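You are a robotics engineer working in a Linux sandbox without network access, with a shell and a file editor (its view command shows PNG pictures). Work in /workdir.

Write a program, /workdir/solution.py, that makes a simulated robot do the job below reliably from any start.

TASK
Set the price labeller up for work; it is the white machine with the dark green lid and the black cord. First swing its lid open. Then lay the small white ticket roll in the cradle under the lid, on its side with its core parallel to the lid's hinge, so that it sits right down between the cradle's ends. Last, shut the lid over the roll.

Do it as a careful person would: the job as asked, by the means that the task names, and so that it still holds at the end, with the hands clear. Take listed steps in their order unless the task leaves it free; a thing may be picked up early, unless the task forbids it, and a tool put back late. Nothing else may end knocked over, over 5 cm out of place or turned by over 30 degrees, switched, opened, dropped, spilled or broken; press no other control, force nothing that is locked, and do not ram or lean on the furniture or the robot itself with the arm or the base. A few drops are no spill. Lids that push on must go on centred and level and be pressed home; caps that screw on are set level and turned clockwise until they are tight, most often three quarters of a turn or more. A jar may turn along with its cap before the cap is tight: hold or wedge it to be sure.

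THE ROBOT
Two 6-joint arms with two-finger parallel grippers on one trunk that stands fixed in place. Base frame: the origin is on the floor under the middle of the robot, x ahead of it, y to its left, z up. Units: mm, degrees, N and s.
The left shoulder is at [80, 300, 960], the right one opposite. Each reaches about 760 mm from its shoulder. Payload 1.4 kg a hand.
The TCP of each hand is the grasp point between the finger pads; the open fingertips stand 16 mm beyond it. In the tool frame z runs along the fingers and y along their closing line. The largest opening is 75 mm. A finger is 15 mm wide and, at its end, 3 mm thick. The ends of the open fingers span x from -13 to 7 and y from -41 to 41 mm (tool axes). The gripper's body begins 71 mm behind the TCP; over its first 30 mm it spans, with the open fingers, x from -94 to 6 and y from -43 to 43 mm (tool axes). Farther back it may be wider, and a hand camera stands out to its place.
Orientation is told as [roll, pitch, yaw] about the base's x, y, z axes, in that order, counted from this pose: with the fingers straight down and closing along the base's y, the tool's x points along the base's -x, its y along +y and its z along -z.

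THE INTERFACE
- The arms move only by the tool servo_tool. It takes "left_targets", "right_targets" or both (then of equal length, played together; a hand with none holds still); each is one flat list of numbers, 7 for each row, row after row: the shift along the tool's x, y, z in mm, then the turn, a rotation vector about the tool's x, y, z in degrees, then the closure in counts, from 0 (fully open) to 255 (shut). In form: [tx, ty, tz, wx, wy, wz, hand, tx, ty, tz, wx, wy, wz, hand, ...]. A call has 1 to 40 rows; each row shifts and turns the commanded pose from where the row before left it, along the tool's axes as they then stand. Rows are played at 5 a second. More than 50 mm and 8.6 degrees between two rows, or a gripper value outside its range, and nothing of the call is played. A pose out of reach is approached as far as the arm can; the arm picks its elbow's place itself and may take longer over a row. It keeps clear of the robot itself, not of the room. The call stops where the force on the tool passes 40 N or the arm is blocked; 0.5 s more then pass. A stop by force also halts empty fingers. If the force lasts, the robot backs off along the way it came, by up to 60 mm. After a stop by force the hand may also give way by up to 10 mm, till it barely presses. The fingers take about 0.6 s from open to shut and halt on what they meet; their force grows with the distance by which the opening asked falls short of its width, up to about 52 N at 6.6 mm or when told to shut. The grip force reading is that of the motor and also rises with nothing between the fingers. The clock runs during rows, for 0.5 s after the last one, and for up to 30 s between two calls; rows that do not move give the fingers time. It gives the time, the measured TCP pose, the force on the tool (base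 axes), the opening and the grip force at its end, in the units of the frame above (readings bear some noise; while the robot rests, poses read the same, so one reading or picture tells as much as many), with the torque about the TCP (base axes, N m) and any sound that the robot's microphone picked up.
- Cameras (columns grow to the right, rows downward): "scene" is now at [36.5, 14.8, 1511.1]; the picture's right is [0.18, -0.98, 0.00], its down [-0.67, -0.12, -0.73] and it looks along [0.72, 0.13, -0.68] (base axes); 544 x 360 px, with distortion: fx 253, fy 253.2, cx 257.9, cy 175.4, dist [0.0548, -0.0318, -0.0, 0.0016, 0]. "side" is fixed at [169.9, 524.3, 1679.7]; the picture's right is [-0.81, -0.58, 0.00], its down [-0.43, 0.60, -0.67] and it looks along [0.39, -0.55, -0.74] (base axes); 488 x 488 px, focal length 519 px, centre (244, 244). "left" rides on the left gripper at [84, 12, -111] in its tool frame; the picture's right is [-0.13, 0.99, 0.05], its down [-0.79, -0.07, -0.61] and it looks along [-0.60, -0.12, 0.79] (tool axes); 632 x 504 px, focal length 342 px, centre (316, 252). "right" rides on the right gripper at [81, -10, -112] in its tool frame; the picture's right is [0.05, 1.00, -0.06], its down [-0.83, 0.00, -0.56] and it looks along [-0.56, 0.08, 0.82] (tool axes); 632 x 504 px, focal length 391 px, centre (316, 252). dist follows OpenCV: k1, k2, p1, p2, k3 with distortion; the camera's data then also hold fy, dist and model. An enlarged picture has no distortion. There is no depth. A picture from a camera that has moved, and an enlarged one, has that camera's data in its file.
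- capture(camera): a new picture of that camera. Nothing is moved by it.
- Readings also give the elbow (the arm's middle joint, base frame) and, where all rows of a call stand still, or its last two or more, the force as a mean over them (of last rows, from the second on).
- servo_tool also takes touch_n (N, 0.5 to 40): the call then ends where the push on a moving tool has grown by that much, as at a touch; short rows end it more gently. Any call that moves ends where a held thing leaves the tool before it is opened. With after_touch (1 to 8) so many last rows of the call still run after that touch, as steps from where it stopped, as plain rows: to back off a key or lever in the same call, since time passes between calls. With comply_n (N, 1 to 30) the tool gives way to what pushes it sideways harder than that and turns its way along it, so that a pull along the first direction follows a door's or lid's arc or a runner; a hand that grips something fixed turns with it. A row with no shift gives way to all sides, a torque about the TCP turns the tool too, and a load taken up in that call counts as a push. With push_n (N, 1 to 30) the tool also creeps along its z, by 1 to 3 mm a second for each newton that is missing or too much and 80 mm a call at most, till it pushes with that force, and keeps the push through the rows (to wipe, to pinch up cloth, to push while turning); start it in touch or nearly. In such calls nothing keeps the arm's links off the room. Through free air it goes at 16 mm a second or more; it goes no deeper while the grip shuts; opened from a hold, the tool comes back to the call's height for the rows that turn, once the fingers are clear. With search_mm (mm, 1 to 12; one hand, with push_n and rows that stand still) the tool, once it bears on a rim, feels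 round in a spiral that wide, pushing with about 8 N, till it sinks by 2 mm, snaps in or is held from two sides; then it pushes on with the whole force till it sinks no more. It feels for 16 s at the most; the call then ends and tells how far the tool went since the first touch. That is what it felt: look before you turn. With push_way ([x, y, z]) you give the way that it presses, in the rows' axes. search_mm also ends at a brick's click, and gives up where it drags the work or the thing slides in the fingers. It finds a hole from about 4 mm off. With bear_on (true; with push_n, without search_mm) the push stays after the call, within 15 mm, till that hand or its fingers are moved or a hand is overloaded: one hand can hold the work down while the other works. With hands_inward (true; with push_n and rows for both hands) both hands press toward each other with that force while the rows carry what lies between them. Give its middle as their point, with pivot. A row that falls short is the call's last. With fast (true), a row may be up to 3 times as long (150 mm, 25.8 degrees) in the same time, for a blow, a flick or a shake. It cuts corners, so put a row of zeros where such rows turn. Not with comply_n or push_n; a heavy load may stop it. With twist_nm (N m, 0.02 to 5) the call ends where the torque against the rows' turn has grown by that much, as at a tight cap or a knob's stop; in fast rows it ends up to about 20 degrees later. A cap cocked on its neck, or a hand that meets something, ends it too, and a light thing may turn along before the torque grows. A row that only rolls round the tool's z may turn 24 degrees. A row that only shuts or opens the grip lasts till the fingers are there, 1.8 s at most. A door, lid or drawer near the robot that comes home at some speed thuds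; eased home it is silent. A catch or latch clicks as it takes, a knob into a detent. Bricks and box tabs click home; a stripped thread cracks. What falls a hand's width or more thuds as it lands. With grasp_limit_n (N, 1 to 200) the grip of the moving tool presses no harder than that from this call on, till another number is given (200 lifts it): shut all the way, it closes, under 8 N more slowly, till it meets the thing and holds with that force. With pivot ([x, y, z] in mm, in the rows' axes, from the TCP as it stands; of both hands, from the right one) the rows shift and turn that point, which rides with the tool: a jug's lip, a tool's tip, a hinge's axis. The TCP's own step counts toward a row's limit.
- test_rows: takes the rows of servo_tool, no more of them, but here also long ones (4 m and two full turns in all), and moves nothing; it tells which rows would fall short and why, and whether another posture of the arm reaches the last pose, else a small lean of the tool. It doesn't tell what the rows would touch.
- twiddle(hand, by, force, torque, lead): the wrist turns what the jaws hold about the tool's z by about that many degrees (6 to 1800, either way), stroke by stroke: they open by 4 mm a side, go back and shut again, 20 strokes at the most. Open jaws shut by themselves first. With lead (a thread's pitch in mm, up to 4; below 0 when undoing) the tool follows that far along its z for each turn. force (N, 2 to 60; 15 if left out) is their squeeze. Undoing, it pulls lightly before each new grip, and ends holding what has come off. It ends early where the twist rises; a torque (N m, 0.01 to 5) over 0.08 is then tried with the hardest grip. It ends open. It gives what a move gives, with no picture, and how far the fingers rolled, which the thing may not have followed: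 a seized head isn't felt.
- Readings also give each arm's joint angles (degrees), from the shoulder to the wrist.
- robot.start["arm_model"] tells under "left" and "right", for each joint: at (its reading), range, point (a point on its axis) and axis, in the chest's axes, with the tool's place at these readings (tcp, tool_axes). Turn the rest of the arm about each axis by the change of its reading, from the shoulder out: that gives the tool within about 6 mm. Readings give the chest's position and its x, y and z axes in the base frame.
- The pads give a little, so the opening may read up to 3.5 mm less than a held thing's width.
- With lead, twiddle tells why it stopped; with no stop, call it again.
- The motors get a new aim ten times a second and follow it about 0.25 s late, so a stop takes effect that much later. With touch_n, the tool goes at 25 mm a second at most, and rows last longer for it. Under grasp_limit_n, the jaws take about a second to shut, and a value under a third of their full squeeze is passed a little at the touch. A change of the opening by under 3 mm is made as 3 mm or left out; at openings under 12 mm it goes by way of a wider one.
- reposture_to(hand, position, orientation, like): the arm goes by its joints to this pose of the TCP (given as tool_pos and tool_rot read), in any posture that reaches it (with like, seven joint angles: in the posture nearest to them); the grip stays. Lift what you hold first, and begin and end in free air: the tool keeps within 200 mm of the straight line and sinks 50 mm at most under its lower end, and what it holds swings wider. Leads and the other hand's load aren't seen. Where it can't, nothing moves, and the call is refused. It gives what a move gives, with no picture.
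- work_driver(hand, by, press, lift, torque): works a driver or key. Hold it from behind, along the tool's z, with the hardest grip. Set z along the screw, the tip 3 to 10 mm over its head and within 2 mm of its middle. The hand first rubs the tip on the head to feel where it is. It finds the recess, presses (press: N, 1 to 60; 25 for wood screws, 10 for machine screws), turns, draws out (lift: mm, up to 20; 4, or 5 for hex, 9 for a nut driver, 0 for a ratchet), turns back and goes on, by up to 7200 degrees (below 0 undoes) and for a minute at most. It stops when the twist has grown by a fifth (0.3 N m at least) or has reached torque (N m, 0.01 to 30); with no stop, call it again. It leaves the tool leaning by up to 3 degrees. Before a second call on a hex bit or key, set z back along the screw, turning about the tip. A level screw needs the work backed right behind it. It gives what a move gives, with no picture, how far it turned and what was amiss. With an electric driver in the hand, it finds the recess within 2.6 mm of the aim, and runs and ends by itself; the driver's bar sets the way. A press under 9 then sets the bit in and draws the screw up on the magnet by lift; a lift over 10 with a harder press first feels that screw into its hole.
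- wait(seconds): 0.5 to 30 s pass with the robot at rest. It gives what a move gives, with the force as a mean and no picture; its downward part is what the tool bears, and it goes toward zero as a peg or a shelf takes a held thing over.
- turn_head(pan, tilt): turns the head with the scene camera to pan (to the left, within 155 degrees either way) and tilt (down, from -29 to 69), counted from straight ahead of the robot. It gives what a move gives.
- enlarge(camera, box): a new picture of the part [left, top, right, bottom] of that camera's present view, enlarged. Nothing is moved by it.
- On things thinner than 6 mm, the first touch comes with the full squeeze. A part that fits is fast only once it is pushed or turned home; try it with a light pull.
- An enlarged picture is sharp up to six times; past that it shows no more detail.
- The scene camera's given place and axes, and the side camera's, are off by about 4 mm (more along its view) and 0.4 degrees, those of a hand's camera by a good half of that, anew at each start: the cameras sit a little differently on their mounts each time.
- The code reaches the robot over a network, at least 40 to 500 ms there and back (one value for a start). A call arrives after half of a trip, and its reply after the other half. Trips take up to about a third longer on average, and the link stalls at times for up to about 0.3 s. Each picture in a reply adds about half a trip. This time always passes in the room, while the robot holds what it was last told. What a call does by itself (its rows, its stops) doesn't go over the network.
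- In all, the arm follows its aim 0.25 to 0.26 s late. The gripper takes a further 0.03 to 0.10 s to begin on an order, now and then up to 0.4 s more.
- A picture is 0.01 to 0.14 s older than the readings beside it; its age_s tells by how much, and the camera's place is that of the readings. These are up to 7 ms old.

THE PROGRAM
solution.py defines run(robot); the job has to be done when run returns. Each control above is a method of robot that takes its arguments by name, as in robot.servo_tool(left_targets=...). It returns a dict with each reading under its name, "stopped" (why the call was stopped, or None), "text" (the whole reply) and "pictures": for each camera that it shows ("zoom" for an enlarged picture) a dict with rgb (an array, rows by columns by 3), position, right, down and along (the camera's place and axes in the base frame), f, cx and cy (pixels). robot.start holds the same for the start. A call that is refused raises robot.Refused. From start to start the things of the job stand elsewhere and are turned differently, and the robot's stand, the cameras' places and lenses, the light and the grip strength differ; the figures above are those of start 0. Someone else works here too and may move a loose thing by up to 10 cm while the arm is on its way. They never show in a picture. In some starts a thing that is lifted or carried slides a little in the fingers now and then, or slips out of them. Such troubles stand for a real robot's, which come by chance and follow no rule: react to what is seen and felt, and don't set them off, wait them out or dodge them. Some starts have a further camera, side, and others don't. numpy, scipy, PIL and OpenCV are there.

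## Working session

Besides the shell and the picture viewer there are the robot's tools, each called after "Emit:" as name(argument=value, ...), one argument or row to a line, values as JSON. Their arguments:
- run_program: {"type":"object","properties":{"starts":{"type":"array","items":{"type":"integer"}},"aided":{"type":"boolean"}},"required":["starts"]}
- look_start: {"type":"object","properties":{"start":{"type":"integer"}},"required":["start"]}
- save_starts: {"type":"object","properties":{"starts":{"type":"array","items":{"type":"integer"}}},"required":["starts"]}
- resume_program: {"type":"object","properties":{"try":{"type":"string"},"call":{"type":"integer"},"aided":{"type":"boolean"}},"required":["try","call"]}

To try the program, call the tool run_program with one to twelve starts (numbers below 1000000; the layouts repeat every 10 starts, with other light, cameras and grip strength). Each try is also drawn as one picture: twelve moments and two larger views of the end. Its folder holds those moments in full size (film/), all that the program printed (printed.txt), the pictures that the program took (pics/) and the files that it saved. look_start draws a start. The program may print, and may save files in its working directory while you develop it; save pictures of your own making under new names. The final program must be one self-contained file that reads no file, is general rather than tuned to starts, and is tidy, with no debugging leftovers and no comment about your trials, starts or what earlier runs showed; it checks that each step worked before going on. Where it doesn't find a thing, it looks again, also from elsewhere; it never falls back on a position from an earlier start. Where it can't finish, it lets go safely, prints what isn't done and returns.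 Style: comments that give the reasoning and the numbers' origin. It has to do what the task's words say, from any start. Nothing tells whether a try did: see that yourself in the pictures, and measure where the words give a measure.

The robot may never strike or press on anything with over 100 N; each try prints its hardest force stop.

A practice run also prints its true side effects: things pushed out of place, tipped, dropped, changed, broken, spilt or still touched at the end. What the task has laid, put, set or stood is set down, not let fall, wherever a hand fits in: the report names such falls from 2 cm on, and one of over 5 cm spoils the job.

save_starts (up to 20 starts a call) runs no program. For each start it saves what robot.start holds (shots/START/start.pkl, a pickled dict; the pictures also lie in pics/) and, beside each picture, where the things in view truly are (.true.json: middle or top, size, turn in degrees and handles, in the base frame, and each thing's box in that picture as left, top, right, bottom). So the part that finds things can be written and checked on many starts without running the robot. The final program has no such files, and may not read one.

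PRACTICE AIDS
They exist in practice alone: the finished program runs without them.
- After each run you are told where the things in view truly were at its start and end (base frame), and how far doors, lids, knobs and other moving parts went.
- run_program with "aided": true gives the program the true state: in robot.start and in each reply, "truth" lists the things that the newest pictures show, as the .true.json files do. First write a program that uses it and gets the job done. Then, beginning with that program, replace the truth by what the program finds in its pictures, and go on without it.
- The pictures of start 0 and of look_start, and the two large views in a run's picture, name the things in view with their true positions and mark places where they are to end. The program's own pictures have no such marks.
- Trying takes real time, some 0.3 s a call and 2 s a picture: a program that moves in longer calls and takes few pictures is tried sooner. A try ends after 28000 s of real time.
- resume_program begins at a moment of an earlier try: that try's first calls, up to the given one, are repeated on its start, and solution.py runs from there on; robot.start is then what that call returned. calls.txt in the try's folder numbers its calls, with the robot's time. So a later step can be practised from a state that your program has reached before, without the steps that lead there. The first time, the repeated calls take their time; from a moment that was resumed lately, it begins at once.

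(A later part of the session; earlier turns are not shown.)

```bash
cd /workdir && wc -l src/*.py && cat src/e_job.py
```

```text
   65 src/a_base.py
  346 src/b_vision.py
  232 src/c_arm.py
  103 src/d_head.py
  426 src/e_job.py
 1172 total


# ------------------------------------------------------------------ plans

def tab_grip(machine, angle, height=13, depth=-10):
    """The tool along the hinge, its fingers either side of the lid's tab. At height 13 the inner
    finger rests on the lid, which keeps the outer one 5 mm over the keys. Level fingers reach
    farthest; 6 degrees keep the hand's camera 20 mm off the bench."""
    return machine.lid(angle) * Pose((depth, -126, height), pointing(0, 6))


def before_lid(machine, angle):
    """Short of the machine, off the lid's outer face; the camera stays high over the bench."""
    return machine.lid(angle) * Pose((-110, -115, 65), pointing(0, 25))


def plan_laying(arm, machine, hold):
    """The cradle is too far off to be reached from above, so the fingers slant in over its near
    end. Gives the least way (mm) that the roll still has to sink when it is let go, and the
    tool's pose for that in the machine's frame. hold is the roll's pose in the tool."""
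    best = np.inf, None
    for pitch in range(8, 41, 2):
        tool = pointing(0, pitch)
        roll = Roll(Pose(R=tool) * hold)
        if abs(roll.core[2]) > 0.48:  # as long as it is thick, it would stand up from 45 degrees
            continue
        play, slope = Labeller.BAY_END - roll.extent(X) - 4, np.radians(pitch)
        for x in np.linspace(-play, play, 12) - roll.pose.p[0]:
            on_rim = Labeller.RIM + FINGER_EDGE / np.cos(slope) \
                - (x + Labeller.BAY_END) * np.tan(slope)
            on_floor = Labeller.FLOOR + roll.extent(Z) - roll.pose.p[2]
            pose = Pose((x, Labeller.CRADLE_Y, max(on_rim, on_floor)), tool)
            sink = pose.p[2] + roll.pose.p[2] - Labeller.FLOOR - Roll.RADIUS
            if sink < best[0] and arm.spare(machine.pose * pose) > 1:
                best = sink, pose
    return best


def roll_hold(lean):
    """The roll's pose in the tool, its far end leaning away from the hand's camera. The pads'
    middles pinch it across its diameter: near its end, where that lets it dip into the cradle."""
    depth = 8 if abs(lean) < 20 else 18
    return Pose(PAD * Z, spin(-lean * Y)) * Pose((Roll.HALF - depth) * Z)


def hover(grip, height=55):
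    """Over a grip and back from it, so that the hand's camera has the roll in the middle."""
    return grip.shifted(height * (Z - grip.R[:, 2] * (1, 1, 0)))


def plan_grips(arm, machine, roll):
    """The ways to take the roll from the bench, one for each lean of the roll from the fingers'
    line, as (what it would have to sink in the cradle, tool pose), best first."""
    if roll.upright:
        leans, ways = (0, -8, 10, -35, -50), [pointing(turn, 90) for turn in range(0, 360, 10)]
    else:
        leans, ways = (38, 60, 85), [pointing(bearing(end * roll.core), 0) for end in (-1, 1)]
    grips = []
    for lean in leans:
        hold, fit = roll_hold(lean), []
        for tool in (Pose(roll.pose.p, way) * hold.inverse() for way in ways):
            spare = arm.spare(tool, hover(tool))
            if spare > 3 and not machine.crowds(tool.out(HAND_CORNERS)):
                fit.append((min(spare, 25) - 0.1 * np.abs(arm.solve(tool)[4:]).sum(), tool))
        if fit:
            grips.append((plan_laying(arm, machine, hold)[0], max(fit, key=lambda f: f[0])[1]))
    return sorted(grips, key=lambda grip: grip[0])


# The outer half of the ticket tray, clear of the tear-off edge. The fingers' straight edge is
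# toward the machine; a pitch of 15 degrees keeps the gripper's body off the bench.
TRAY_GRIP = Pose((-34, -203, -62), pointing(15, 15, 90))


def drawn_nearer(machine, distance):
    """Where a pull on the tray leaves the machine. It acts 111 mm beside the middle of the feet,
    which stand 150 mm from that middle, so the machine turns by 111 / 150^2 radians a mm."""
    middle = Pose(Labeller.MIDDLE)
    slide = Pose(-distance * X, spin(-np.degrees(distance * 111 / 150 ** 2) * Z))
    return Labeller(machine.pose * middle * slide * middle.inverse(), machine.angle)


# ------------------------------------------------------------------ the job

class Job:
    """The left hand works, as the hinge is on its side; the right one only helps it to reach."""

    def __init__(self, robot):
        self.head, self.arm, self.helper = Head(robot), Arm(robot, "left"), Arm(robot, "right")
        self.machine = None  # as the head saw it last
        self.home = None     # where its middle stood at first
        self.hold = None     # the roll's pose in the tool while it is held
        self.aside = None    # and the tool's pose that sets it down on the bench again

    @property
    def bench(self):
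        return self.machine.pose.p[2] + Labeller.FOOT

    @property
    def strayed(self):
        return np.linalg.norm((self.machine.pose.out(Labeller.MIDDLE) - self.home)[:2])

    @property
    def holding(self):
        return self.hold is not None and self.arm.opening == 0 and self.arm.width > 40

    def repeat(self, attempt, done, complaint, tries=4):
        """Make attempts, each followed by a clear look at the machine, until it is done."""
        for _ in range(tries):
            if done():
                return
            try:
                attempt()
            except Missed as reason:
                print(f"Looking again: {reason}.")
            self.let_go()
            self.machine = self.head.find_machine()
        if not done():
            raise Unfinished(complaint)

    def let_go(self):
        """Bring both hands to rest, empty."""
        if self.holding:
            self.arm.withdraw()
            with contextlib.suppress(Missed):
                self.put_roll_aside()
        self.hold = None
        for arm in (self.arm, self.helper):
            if arm.way_out:
                if arm.opening == 0:
                    arm.play([arm.angles])  # take the strain off first, or the hand would spring
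                    arm.grip(min(WIDEST, arm.width + 26))
                arm.withdraw()

    def overlook(self):
        """Go where the left hand's camera has the machine's whole front in view: from there the
        foot of the plinth lies up to 38 degrees below level."""
        arm = self.arm
        pose = self.machine.pose * Pose((-155, -90, 70), pointing(0, 38 - arm.outlook))
        arm.way_out = [arm.reachable(pose)]
        arm.move(*arm.way_out, stride=25 if self.holding else 35)

    def sight_machine(self, arm, view):
        """The machine in this arm's own reckoning, which is up to 40 mm off the head's."""
        doubt = (30, 30, 30, 5, 5, 5, 2)
        guesses = [self.machine.moved(np.r_[x, 0, 0, tilt, 0, 0, 0])
                   for x in (-25, 0, 25) for tilt in (-4, 0, 4)]
        rough = view.find(guesses, 55, doubt, tries=6)[1]
        guesses = [rough.moved(np.r_[0, 0, 0, 0, pitch, yaw, 0])
                   for pitch in (-2, 0, 2) for yaw in (-2, 0, 2)]
        share, seen = view.find(guesses, 8, doubt, tries=9)
        log('sight',round(share,2),self.machine.pose.gap(seen.pose),round(seen.angle,1))
        if share < 0.55 or np.linalg.norm(self.machine.pose.gap(seen.pose)[3:]) > 13:
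            raise Missed("the hand's camera doesn't show the machine where it was")
        seen = Labeller(arm.calibrate(seen.pose, self.machine.pose.R), self.machine.angle)
        log('   ->',seen.pose.p,arm.error[3:])
        return seen

    # ---- reach

    def shortfall(self):
        """By how much the machine has to come nearer for the left hand to work at it."""
        arm = self.arm
        self.overlook()
        seen = self.sight_machine(arm, arm.view())
        for distance in range(0, 50, 2):
            machine = drawn_nearer(seen, distance)
            # An elbow that is all but straight can't steer a force, hence some reach to spare.
            if arm.spare(tab_grip(machine, 0)) > 2 \
                    and plan_laying(arm, machine, roll_hold(0))[0] < 18:
                break
        return distance

    def bring_within_reach(self):
        """The machine stands loose; it may be drawn nearer, but by less than 5 cm in all."""
        for _ in range(3):
            allowed = 42 - self.strayed
            if allowed < 10 or self.helper.spare(self.machine.pose * TRAY_GRIP) < 12:
                return
            try:
                wanted = self.shortfall()
                log('wanted',wanted,'allowed',allowed)
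                if wanted == 0:
                    return
                self.arm.withdraw()
                self.clear_front(340)  # the pulling hand's camera comes back as far as 290 mm
                self.pull_tray(min(wanted + 14, allowed))
            except Missed as reason:
                print(f"Looking again: {reason}.")
            self.let_go()
            self.machine = self.head.find_machine()

    def pull_tray(self, distance):
        """Draw the machine nearer by its ticket tray; a distance below 0 pushes it back."""
        arm, look = self.helper, Pose((-125, -150, 15), pointing(38, 18, 90))
        arm.opening = 34
        arm.way_out = [arm.reachable(self.machine.pose * look.shifted(50 * Z))]
        arm.move(*arm.way_out, arm.reachable(self.machine.pose * look))
        machine = self.sight_machine(arm, arm.view())
        far, near = (machine.pose * TRAY_GRIP * Pose(-back * Z) for back in (60, 40))
        arm.way_out.insert(0, far)
        arm.move(far, near)
        arm.settle(near, 4)
        arm.move(arm.forward(arm.aim) * Pose(40 * Z), stride=15)
        arm.grip(0, limit=20)  # a harder grip at this slant would lever the machine up
        if not 2 < arm.width < 20:
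            raise Missed("the fingers didn't find the ticket tray")
        drawn = drawn_nearer(machine, distance).pose
        arm.way_out = [drawn * TRAY_GRIP.shifted(off) for off in ((-12, -35, 0), (-20, -45, 110))]
        drag = -8 * np.sign(distance) * drawn.R[:, 0]  # the feet let go at about 8 N
        arm.move(drawn * machine.pose.inverse() * arm.pose, stride=8, push=drag)

    # ---- the lid

    def open_lid(self):
        arm, angle = self.arm, self.machine.angle
        self.clear_front(220)  # the hand's camera hangs low, up to 170 mm short of the tab
        arm.opening = 46  # 14 mm to spare on each side of the tab
        self.overlook()
        machine = self.sight_machine(arm, arm.view())
        depth = np.clip(arm.spare(tab_grip(machine, angle, depth=0)) - 7, -22, -8)
        log('depth',depth)
        over, grip = (tab_grip(machine, angle, height, depth) for height in (50, 13))
        arm.way_out = [over, before_lid(machine, angle)]
        if angle > 25:
            arm.move(arm.reachable(before_lid(machine, angle)))
        arm.move(arm.reachable(over))
        arm.move(grip, stride=15, push=-2 * machine.lid(angle).R[:, 2])
        arm.grip(0)
        if not 13 < arm.width < 25:
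            raise Missed("the fingers didn't find the lid's tab")
        arm.way_out = [before_lid(machine, 0).shifted(80 * Z)]
        if angle < 6:
            self.spring_catch(machine)
            angle = 10
        arc = np.linspace(angle, Labeller.FULLY_OPEN + 5, 10)
        arm.move(*(arm.reachable(tab_grip(machine, a, depth=depth)) for a in arc), stride=20)
        arm.way_out = [tab_grip(machine, arc[-1], 45, depth), before_lid(machine, arc[-1])]

    def spring_catch(self, machine):
        """Tug at the tab, harder each time, until it stays up. A plain lift of 15 N or more would
        tip the machine, so the pull leans over its feet and the wrist adds what twist the grip
        bears. The lift leaves the weight on the far feet, 0.1 m on: the lean is aimed at those."""
        arm, axes = self.arm, machine.pose.R
        q, height = arm.angles, arm.pose.p[2]

        def tug(force):
            return q + arm.lead(q, axes @ (-0.1, -0.25, 1) * force,
                                axes @ (-0.8, 0, -0.25 * 0.1 * force))

        for force in (8, 11, 13, 14.5, 16, 17.5, 19, 21):
            log('tug',force)
            arm.play([tug(force), tug(force), tug(3)], stride=(40, 40, 140), fast=True)
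            if arm.width < 10:
                raise Missed("the tab slipped from the fingers")
            if arm.pose.p[2] > height + 11:  # the arm itself gives by 1 mm a newton
                return
        raise Missed("the lid's catch doesn't give")

    def shut_lid(self):
        """Push the lid over with the fingers' edge, beside the tab and well clear of the keys."""
        arm, angle = self.arm, self.machine.angle
        arm.opening = 10
        self.overlook()
        machine = self.sight_machine(arm, arm.view())
        depth = np.clip(arm.spare(tab_grip(machine, 0)) - 35, -55, -35)

        def on_lid(angle, height=12):
            return machine.lid(angle) * Pose((depth, -107, height), pointing(0, 10))

        arm.move(*map(arm.reachable, (before_lid(machine, angle), on_lid(angle, 45))))
        arm.move(*(on_lid(a) for a in np.linspace(angle, 0, 10)), stride=15, push=-4 * Z)
        arm.way_out = [on_lid(0, 60), before_lid(machine, 0)]
        q = arm.solve(on_lid(0))
        for force in (20, 25, 30):
            log('press',force)
            ran = arm.play([q + arm.lead(q, -f * Z) for f in (force, 4)], stride=45)
            if "click" in arm.reply["text"] or not ran:
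                break

    # ---- the roll

    def sight_roll(self, roll):
        """The roll on the bench in the arm's own reckoning."""
        guesses = [Roll(roll.pose.shifted(height * Z)) for height in (-12, 0, 12)]
        share, seen = self.arm.view().find(guesses, 35, (15, 15, 15, 0.1, 0.1, 8, 1))
        log('sight roll',round(share,2),roll.pose.gap(seen.pose))
        if share < 0.55:
            raise Missed("the roll is no longer where it was")
        return seen

    def sight_hold(self):
        """See how the roll sits in the fingers now; gives the picture with the roll left out."""
        arm = self.arm
        if not self.holding:
            raise Missed("the roll slipped from the fingers")
        view = arm.view()
        slides = [Pose((PAD + out) * Z, spin(swing * Y)) * Pose(-PAD * Z)
                  for out in (0, 6) for swing in range(-28, 50, 7)]
        share, seen = view.find([Roll(arm.pose * slide * self.hold) for slide in slides], 10,
                                (8, 3, 8, 2, 6, 2, 1), tries=len(slides))
        log('hold',round(share,2),self.hold.gap(arm.pose.inverse() * seen.pose),arm.pose.into(seen.pose.p))
        if share > 0.55:
            self.hold = arm.pose.inverse() * seen.pose
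        view.hide(Roll(arm.pose * self.hold).hull())
        return view

    def take_roll(self, roll):
        """Pinch the roll and lift it. It is looked at twice on the way down, as it may be moved."""
        arm, planned = self.arm, roll
        grips = plan_grips(arm, self.machine, roll)
        log('roll',roll.pose.p,roll.core,[float(round(g[0],1)) for g in grips],grips and arm.solve(grips[0][1]))
        if not grips:
            raise Unfinished("the roll is out of reach")
        grip = grips[0][1]
        arm.opening = WIDEST
        arm.way_out = [hover(grip)]
        arm.move(hover(grip))
        for height in (28, 0):
            roll = self.sight_roll(roll)
            turn = 0 if roll.upright else bearing(roll.core) - bearing(planned.core)
            aim = Pose(roll.pose.p, spin(turn * Z)) * grip.shifted(-planned.pose.p)
            arm.move(hover(aim, height), stride=15)
            arm.way_out = [hover(aim)]
            arm.settle(hover(aim, height))
        arm.grip(0)
        if abs(arm.width - 2 * Roll.RADIUS) > 7:
            raise Missed("the fingers didn't close on the roll")
        self.hold = arm.pose.inverse() * roll.pose

        # Should it have to be put down again: 400 mm from the shoulder every grip is possible.
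        spot = self.head.barest([(*(arm.base + spin(heading * Z) @ (400 * X))[:2], self.bench)
                                 for heading in (-15, -5, -25, -35)])
        turn = spin((bearing(spot - arm.base) - bearing(roll.pose.p - arm.base)) * Z)
        self.aside = Pose((*spot[:2], roll.pose.p[2]), turn) * aim.shifted(-roll.pose.p)
        arm.move(arm.reachable(aim.shifted(35 * Z)), stride=15)

    def put_roll_aside(self):
        """Set the held roll down on a bare spot, the way up that it was taken."""
        arm = self.arm
        arm.way_out = [hover(self.aside)]
        arm.move(self.aside.shifted(35 * Z), stride=20)
        arm.move(self.aside.shifted(-3 * Z), stride=8, push=-2 * Z)
        arm.grip(WIDEST)

    def clear_front(self, distance):
        """Set the roll aside if it stands within that distance before the middle of the bay."""
        roll = self.head.find_roll(self.machine)
        x, y, _ = self.machine.pose.into(roll.pose.p)
        if x > -distance and -330 < y < 0:
            self.take_roll(roll)
            self.put_roll_aside()
            self.let_go()

    def load_roll(self):
        """Take the roll to the cradle, or first to where it can be gripped better."""
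        self.take_roll(self.head.find_roll(self.machine))
        sink = plan_laying(self.arm, self.machine, self.hold)[0]
        better = plan_grips(self.arm, self.machine, Roll(self.aside * self.hold))
        if sink > 16 and better and better[0][0] < sink - 3:
            self.put_roll_aside()
        else:
            self.lay_roll()

    def lay_roll(self):
        arm = self.arm
        self.overlook()
        machine = self.sight_machine(arm, self.sight_hold())

        def plan():
            sink, pose = plan_laying(arm, machine, self.hold)
            if sink > 42:
                raise Missed("the roll can't be held low enough into the cradle")
            log('plan',sink,pose.p,pose.R[:,2],(pose*self.hold).p)
            return pose

        def over(x, z):
            """The roll's middle there, the fingers as near their last slant as the arm reaches."""
            for ease in range(0, 30, 2):
                tool = spin(-ease * Y) @ last.R
                pose = machine.pose * Pose((x, Labeller.CRADLE_Y, z) - tool @ self.hold.p, tool)
                if arm.spare(pose) > 3:
                    break
            return pose

        last = plan()
        x = min(0, (last * self.hold).p[0])
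        # At height 75 the roll clears the rim by 40 mm; the laden arm sags by up to 25.
        arm.move(over(-100, 75), over(x, 70), stride=20)
        self.sight_hold()
        last = plan()
        arm.way_out[:0] = [over(x, 0), over(x, 55)]
        with contextlib.suppress(Missed):  # a stop is no harm if the hand has got there
            arm.move(over(x, 0), machine.pose * last, stride=8, push=-1.5 * Z)
        log('at',machine.pose.into(arm.pose.p))
        if np.abs(machine.pose.into(arm.pose.p) - last.p).max() > 18:
            raise Missed("the roll caught on the cradle's rim")
        arm.grip(arm.width + 11)  # wider, and the fingers would meet the lid

    def roll_seated(self):
        """Between the ribs the roll has 9 mm of play each way, which lets it turn by 17 degrees."""
        roll = self.head.find_roll_in_bay(self.machine)
        if roll and (abs(roll.core[0]) < 0.94 or abs(roll.pose.p[1] - Labeller.CRADLE_Y) > 18):
            raise Unfinished("the roll is in the bay, but not seated, and the lid is open")
        return roll is not None

    def do(self):
        self.let_go()
        self.machine = self.head.find_machine()
        self.home = self.machine.pose.out(Labeller.MIDDLE)
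        self.bring_within_reach()
        self.repeat(self.open_lid, lambda: self.machine.angle > 97, "the lid isn't open")
        self.repeat(self.load_roll, self.roll_seated, "the roll isn't in the cradle", 8)
        self.repeat(self.shut_lid, lambda: self.machine.angle < 1.8, "the lid isn't shut")
        self.repeat(lambda: self.pull_tray(-25), lambda: self.strayed < 44,
                    "the labeller is loaded and shut, but stands out of its place", 2)


def run(robot):
    job = Job(robot)
    try:
        job.do()
    except (Unfinished, robot.Refused) as reason:
        with contextlib.suppress(robot.Refused):
            job.let_go()
        print(f"Not done: {reason}.")
```

```bash
cd /workdir && cat runs/024_start2445/log.txt | cut -c1-220; cat runs/024_start2445/printed.txt | tail -5; ls runs/024_start2445 runs/024_start2445/pics
```

```text
l 2.4 withdraw<let_go at [ 429.4  421.  1047.7] lag [-0.7  1.  -2.3] F [1.9 0.7 0.9] w 75.0 
r 5.0 withdraw<let_go at [ 430.1 -302.1 1049.6] lag [ 0.  -2.3 -0.4] F [ 5.4 -0.6  3.9] w 75.0 
HEAD machine [765.1 106.1 968.8] 2.4 10.4
l 10.6 move<overlook at [ 587.6   27.3 1044.4] lag [0.3 0.5 4.9] F [-5.1  3.6 -1.1] w 75.0 
sight 0.87 [ 4.7  0.5 -9.6 -0.3  1.9  0.1] 10.6
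   -> [778.6 106.  970.8] [-1.9  0.7  1.1]
wanted 40 allowed 42.0
l 15.3 withdraw<bring_within_reach at [ 434.2  421.2 1049.7] lag [ 4.1  1.6 -0.5] F [4.4 0.1 2.3] w 75.0 
roll [502.5 -41.2 892.3] [ 0. -0.  1.] [inf, inf] [-37.3  43.1  65.2  36.6  -1.5   2.2]
l 20.5 move<take_roll at [473.1 -16.5 968.9] lag [-1.1  1.4  3.6] F [-7.2  6.8 -3.4] w 75.0 
sight roll 0.87 [11.8 -4.1  0.3 -0.1 -0.   0.8]
l 22.0 move<take_roll at [494.8 -30.9 941.1] lag [-3.2  0.8  2.8] F [-8.5  6.5 -2.2] w 75.0 
l 22.8 move<settle at [497.  -32.5 937.7] lag [-3.9  0.4  2.5] F [-9.5  5.5 -2. ] w 75.0 
sight roll 0.94 [ 0.8  2.8 -0.8 -0.1 -0.   0.6]
l 24.1 move<take_roll at [506.6 -39.4 912.1] lag [-4.1 -0.2  2.6] F [-8.3  4.8 -1.5] w 75.0 
l 25.0 move<settle at [514.4 -40.1 911.6] lag [-1.5 -1.1  4.5] F [ 2.9 -2.7  1.8] w 75.0 
l 25.9 move<settle at [512.2 -38.8 904.9] lag [-0.1 -0.3 -0.3] F [ 3.2 -2.5  1.3] w 75.0 
l 26.7 move<settle at [512.  -37.8 904.2] lag [ 0.3  1.1 -6.6] F [-1.1  0.  -1.1] w 75.0 
l 27.5 move<settle at [509.6 -38.6 905.6] lag [ -1.3   1.9 -10.1] F [-2.5  2.  -3. ] w 75.0 
l 29.0 grip<take_roll at [510.1 -38.  906.6] lag [ -0.9   2.4 -10. ] F [ 1.  -0.7 -0.4] w 55.2 
l 30.0 move<take_roll at [507.5 -36.8 932.2] lag [ -4.    2.7 -12.4] F [-8.9  6.6 -5.3] w 55.2 
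l 33.7 move<put_roll_aside at [438.  199.1 937.3] lag [-3.2  1.  -7. ] F [ 4.6 -1.8  0. ] w 55.2 
l 35.7 move<put_roll_aside at [435.3 199.6 903. ] lag [ 1.2 -0.2  4.1] F [-1.6 -1.4  1.6] w 55.2 
l 36.8 grip<put_roll_aside at [435.2 199.5 903. ] lag [ 1.2 -0.3  4.2] F [0.6 0.2 1.3] w 75.0 
l 39.6 withdraw<let_go at [ 428.3  418.8 1049.6] lag [-1.6 -1.  -0.3] F [ 0.8 -1.3  0.2] w 75.0 
r 43.6 move<pull_tray at [647.2 -51.8 991.3] lag [ 0.6 -2.7  7.7] F [ 2.7 -0.2  1.7] w 34.5 
sight 0.65 [ 19.5   2.5 -35.5  -0.9   9.9  -0.2] 7.0
   -> [801.3 111.5 991. ] [-9.2 -0.1 -1.5]
r 46.0 move<pull_tray at [ 734.5 -102.8  945.3] lag [-3.7  1.5  5.4] F [-12.6  -2.7   1.5] w 34.5 
r 46.9 move<settle at [ 740.5 -102.7  940.8] lag [-2.   2.7  6.8] F [-12.4  -2.7   2.5] w 34.5 
r 48.3 move<pull_tray at [778.8 -93.4 928.6] lag [-0.9  1.8  6.8] F [-13.2  -2.6   1.3] w 34.5 
r 49.9 grip<pull_tray at [778.9 -92.9 927.4] lag [-0.5  1.1  5.4] F [-8.  -2.7  1.2] w 19.5 
r 53.1 move<pull_tray at [710.1 -65.8 918.3] lag [0. 0. 0.] F [ 0.8  0.5 -1.4] w 0.0  stopped in row 14 (right hand): the held thing left the tool; the commanded pose is now the measured one
PRINT Looking again: stopped in row 14 (right hand): the held thing left the tool; the commanded pose is now the measured one.
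r 53.9 let_go<bring_within_reach at [710.2 -66.1 918.3] lag [ 0.  -0.4 -0.4] F [-0.8  0.2  0.4] w 0.0 
r 54.9 grip<let_go at [710.2 -66.1 918.3] lag [ 0.1 -0.5 -0.3] F [ 0.   0.6 -0.5] w 26.1 
r 59.8 withdraw<let_go at [ 433.2 -297.4 1049.4] lag [ 3.6  2.4 -0.8] F [3.5 0.8 1.6] w 26.1 
HEAD machine [763.8 112.9 968.9] -1.3 10.0
l 66.2 move<overlook at [ 598.7   33.4 1041.7] lag [0.7 1.4 2.4] F [-9.7  6.3 -3.4] w 75.0 
sight 0.89 [12.7  0.3  0.9  0.1  0.1  0.2] 10.3
   -> [777.2 111.6 970.2] [-2.1  0.5  1.2]
wanted 30 allowed 34.53739287883257
l 71.1 withdraw<bring_within_reach at [ 431.   418.9 1049.8] lag [ 1.4 -1.2 -0.3] F [5.6 3.  3.7] w 75.0 
r 76.5 move<pull_tray at [637.2 -36.  993. ] lag [ 2.1 -1.6  8.1] F [ 1.4 -0.2  2.3] w 33.9 
sight 0.64 [38.6  6.3 22.6  1.   2.9  0.6] 10.6
   -> [807.2 115.2 993.8] [-10.   -1.3  -3.1]
r 78.8 move<pull_tray at [727.4 -92.7 950.8] lag [-2.4  3.6  6. ] F [-12.3  -2.1   1.4] w 33.9 
r 79.6 move<settle at [730.7 -97.4 944.8] lag [-2.   3.5  4.9] F [-3.5 -1.8  1.7] w 33.9 
r 81.0 move<pull_tray at [768.2 -88.6 934.4] lag [-1.9  3.4  6.2] F [-13.   -3.4   1.4] w 33.9 
r 82.7 grip<pull_tray at [767.3 -88.8 927.1] lag [-3.3  3.1 -0. ] F [-9.  -2.3  0.7] w 20.7 
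PRINT Looking again: the fingers didn't find the ticket tray.
r 83.5 let_go<bring_within_reach at [766.9 -87.6 928. ] lag [-0.8  1.4  0.4] F [-1.8 -0.6  0.2] w 20.7 
r 84.5 grip<let_go at [766.9 -87.9 926.5] lag [-0.5  1.   0.2] F [-3.5 -0.8 -0.1] w 46.5 
r 89.6 withdraw<let_go at [ 430.2 -296.6 1044.9] lag [ 0.3  3.2 -5.3] F [ 1.9  2.6 -0.9] w 46.5 
HEAD machine [763.8 112.7 968.9] -1.2 9.8
l 95.1 move<overlook at [ 596.6   33.6 1040.3] lag [-1.3  2.4  1.8] F [-6.3  4.4 -1.7] w 75.0 
sight 0.9 [12.4 -1.3 -4.2  0.2  0.5 -0.2] 10.1
   -> [778.4 111.  967.5] [-2.7  0.7  1.1]
wanted 32 allowed 34.69692662703818
l 99.9 withdraw<bring_within_reach at [ 431.1  419.1 1049.4] lag [ 1.1 -0.8 -0.9] F [3.6 0.8 1.4] w 75.0 
r 105.2 move<pull_tray at [638.9 -36.7 992.6] lag [ 3.5 -2.3  9. ] F [-0.9 -0.7  2.2] w 33.6 
sight 0.61 [46.7 -7.9 20.9 -0.6  2.4 -0.6] 12.3
   -> [807.8 107.6 990.1] [-10.   -0.7  -3.3]
r 107.6 move<pull_tray at [ 727.8 -101.9  950.1] lag [-1.9  2.5  6.7] F [-8.5 -1.3  1.4] w 33.6 
r 108.4 move<settle at [ 729.9 -103.3  943.3] lag [-2.   3.3  4.9] F [-7.  0.  1.] w 33.6 
r 109.8 move<pull_tray at [767.1 -95.1 932.9] lag [-2.   3.2  6.7] F [-12.6  -3.    0.9] w 33.6 
r 112.1 grip<pull_tray at [ 770.9 -101.9  934.6] lag [ 2.  -3.4  8.6] F [-1.  -1.   0.5] w 0.0 
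PRINT Looking again: the fingers didn't find the ticket tray.
r 112.9 let_go<bring_within_reach at [ 771.  -103.2  933.7] lag [ 0.3 -0.9 -0.8] F [-4.8 -1.8  0.3] w 0.0 
r 113.9 grip<let_go at [ 770.9 -103.2  933.3] lag [ 0.1 -1.  -1.4] F [3.  0.6 0.2] w 26.1 
r 119.0 withdraw<let_go at [ 430.8 -299.6 1045.5] lag [ 0.6  0.8 -4.1] F [-3.7  0.5 -5.1] w 26.1 
HEAD machine [763.9 112.8 968.9] -1.2 9.8
l 125.9 move<overlook at [ 597.4   33.7 1036.3] lag [-0.5  2.2 -2. ] F [-0.9  0.7  0.6] w 45.9 
sight 0.9 [13.6 -1.2 -4.4  0.3  0.3  0.2] 10.1
   -> [779.1 109.4 965.8] [-3.1  0.5  1.2]
depth -22.0
l 128.4 move<open_lid at [ 730.     7.1 1035.4] lag [-1.9  0.4 -1.7] F [-9.1  4.5 -0.3] w 45.9 
PRINT Looking again: the left arm can't reach there.
l 133.2 withdraw<let_go at [ 428.8  419.5 1046. ] lag [-1.4 -0.3 -4.2] F [ 0.1 -0.7 -1.9] w 45.9 
HEAD machine [763.9 112.8 968.9] -1.2 9.8
l 140.1 move<overlook at [ 600.    34.6 1039.8] lag [2.1 3.  0.8] F [-5.   2.9 -1.6] w 45.9 
sight 0.89 [13.4 -3.3 -4.6  0.   0.2 -0.1] 10.0
   -> [777.8 109.9 965.1] [-3.2  0.6  1.1]
depth -22.0
l 142.7 move<open_lid at [ 731.5    4.9 1035.4] lag [-0.7 -1.6 -0.1] F [-8.2  4.4 -0.2] w 45.9 
PRINT Looking again: the left arm can't reach there.
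l 147.5 withdraw<let_go at [ 431.1  422.6 1050. ] lag [ 1.3  2.4 -0.8] F [-0.7 -2.8 -0.8] w 45.9 
HEAD machine [763.9 112.8 968.9] -1.2 9.8
l 154.5 move<overlook at [ 600.8   33.9 1046.6] lag [3.  1.9 7.8] F [-7.   3.5 -1.3] w 45.9 
sight 0.89 [17.2 -3.4  5.5 -0.5 -0.9  0. ] 10.0
   -> [776.9 111.7 969.5] [-2.2  0.6  1.1]
depth -22.0
l 157.2 move<open_lid at [ 731.6    6.3 1040.7] lag [ 0.3 -1.2  0.8] F [-11.7   6.   -1.1] w 45.9 
PRINT Looking again: the left arm can't reach there.
l 162.0 withdraw<let_go at [ 431.7  420.5 1047.6] lag [ 1.8  0.4 -2.8] F [-0.5 -1.  -2.9] w 45.9 
HEAD machine [763.8 112.8 968.9] -1.2 9.8
l 168.7 move<overlook at [ 597.1   32.1 1044.1] lag [-0.6  0.8  4.9] F [-7.1  5.4 -2.3] w 45.9 
sight 0.88 [11.6 -0.  -9.   0.3  0.9 -0.3] 10.0
   -> [779.2 112.5 964.7] [-3.1  0.9  1. ]
depth -22.0
l 171.1 move<open_lid at [ 732.3    8.4 1036.4] lag [-1.2 -0.4  0.4] F [ 2.5 -0.4  2.5] w 45.9 
PRINT Looking again: the left arm can't reach there.
l 176.0 withdraw<let_go at [ 430.5  420.9 1049.7] lag [ 0.6  1.2 -0.6] F [-0.6 -2.7 -1.4] w 45.9 
HEAD machine [763.9 112.8 968.9] -1.2 9.8
PRINT END strayed 7
PRINT Not done: the lid isn't open.
Looking again: the left arm can't reach there.
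Looking again: the left arm can't reach there.
Looking again: the left arm can't reach there.
Looking again: the left arm can't reach there.
Not done: the lid isn't open.
runs/024_start2445:
calls.txt
film
film.png
log.txt
m01.pkl
m02.pkl
m03.pkl
m04.pkl
m05.pkl
m06.pkl
m07.pkl
m08.pkl
m09.pkl
m10.pkl
pics
printed.txt
solution.py

runs/024_start2445/pics:
000_left.json
000_left.png
000_right.json
000_right.png
000_scene.json
000_scene.png
000_side.json
000_side.png
003_scene.json
003_scene.png
004_zoom.json
004_zoom.png
007_left.json
007_left.png
009_scene.json
009_scene.png
010_zoom.json
010_zoom.png
013_left.json
013_left.png
016_left.json
016_left.png
032_right.json
032_right.png
045_scene.json
045_scene.png
046_zoom.json
046_zoom.png
049_left.json
049_left.png
051_scene.json
051_scene.png
052_zoom.json
052_zoom.png
055_right.json
055_right.png
065_scene.json
065_scene.png
066_zoom.json
066_zoom.png
069_left.json
069_left.png
071_scene.json
071_scene.png
072_zoom.json
072_zoom.png
074_right.json
074_right.png
085_scene.json
085_scene.png
086_zoom.json
086_zoom.png
087_scene.json
087_scene.png
088_zoom.json
088_zoom.png
090_left.json
090_left.png
094_scene.json
094_scene.png
095_zoom.json
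095_zoom.png
096_scene.json
096_scene.png
097_zoom.json
097_zoom.png
099_left.json
099_left.png
103_scene.json
103_scene.png
104_zoom.json
104_zoom.png
105_scene.json
105_scene.png
106_zoom.json
106_zoom.png
108_left.json
108_left.png
112_scene.json
112_scene.png
113_zoom.json
113_zoom.png
114_scene.json
114_scene.png
115_zoom.json
115_zoom.png
117_left.json
117_left.png
121_scene.json
121_scene.png
122_zoom.json
122_zoom.png
```

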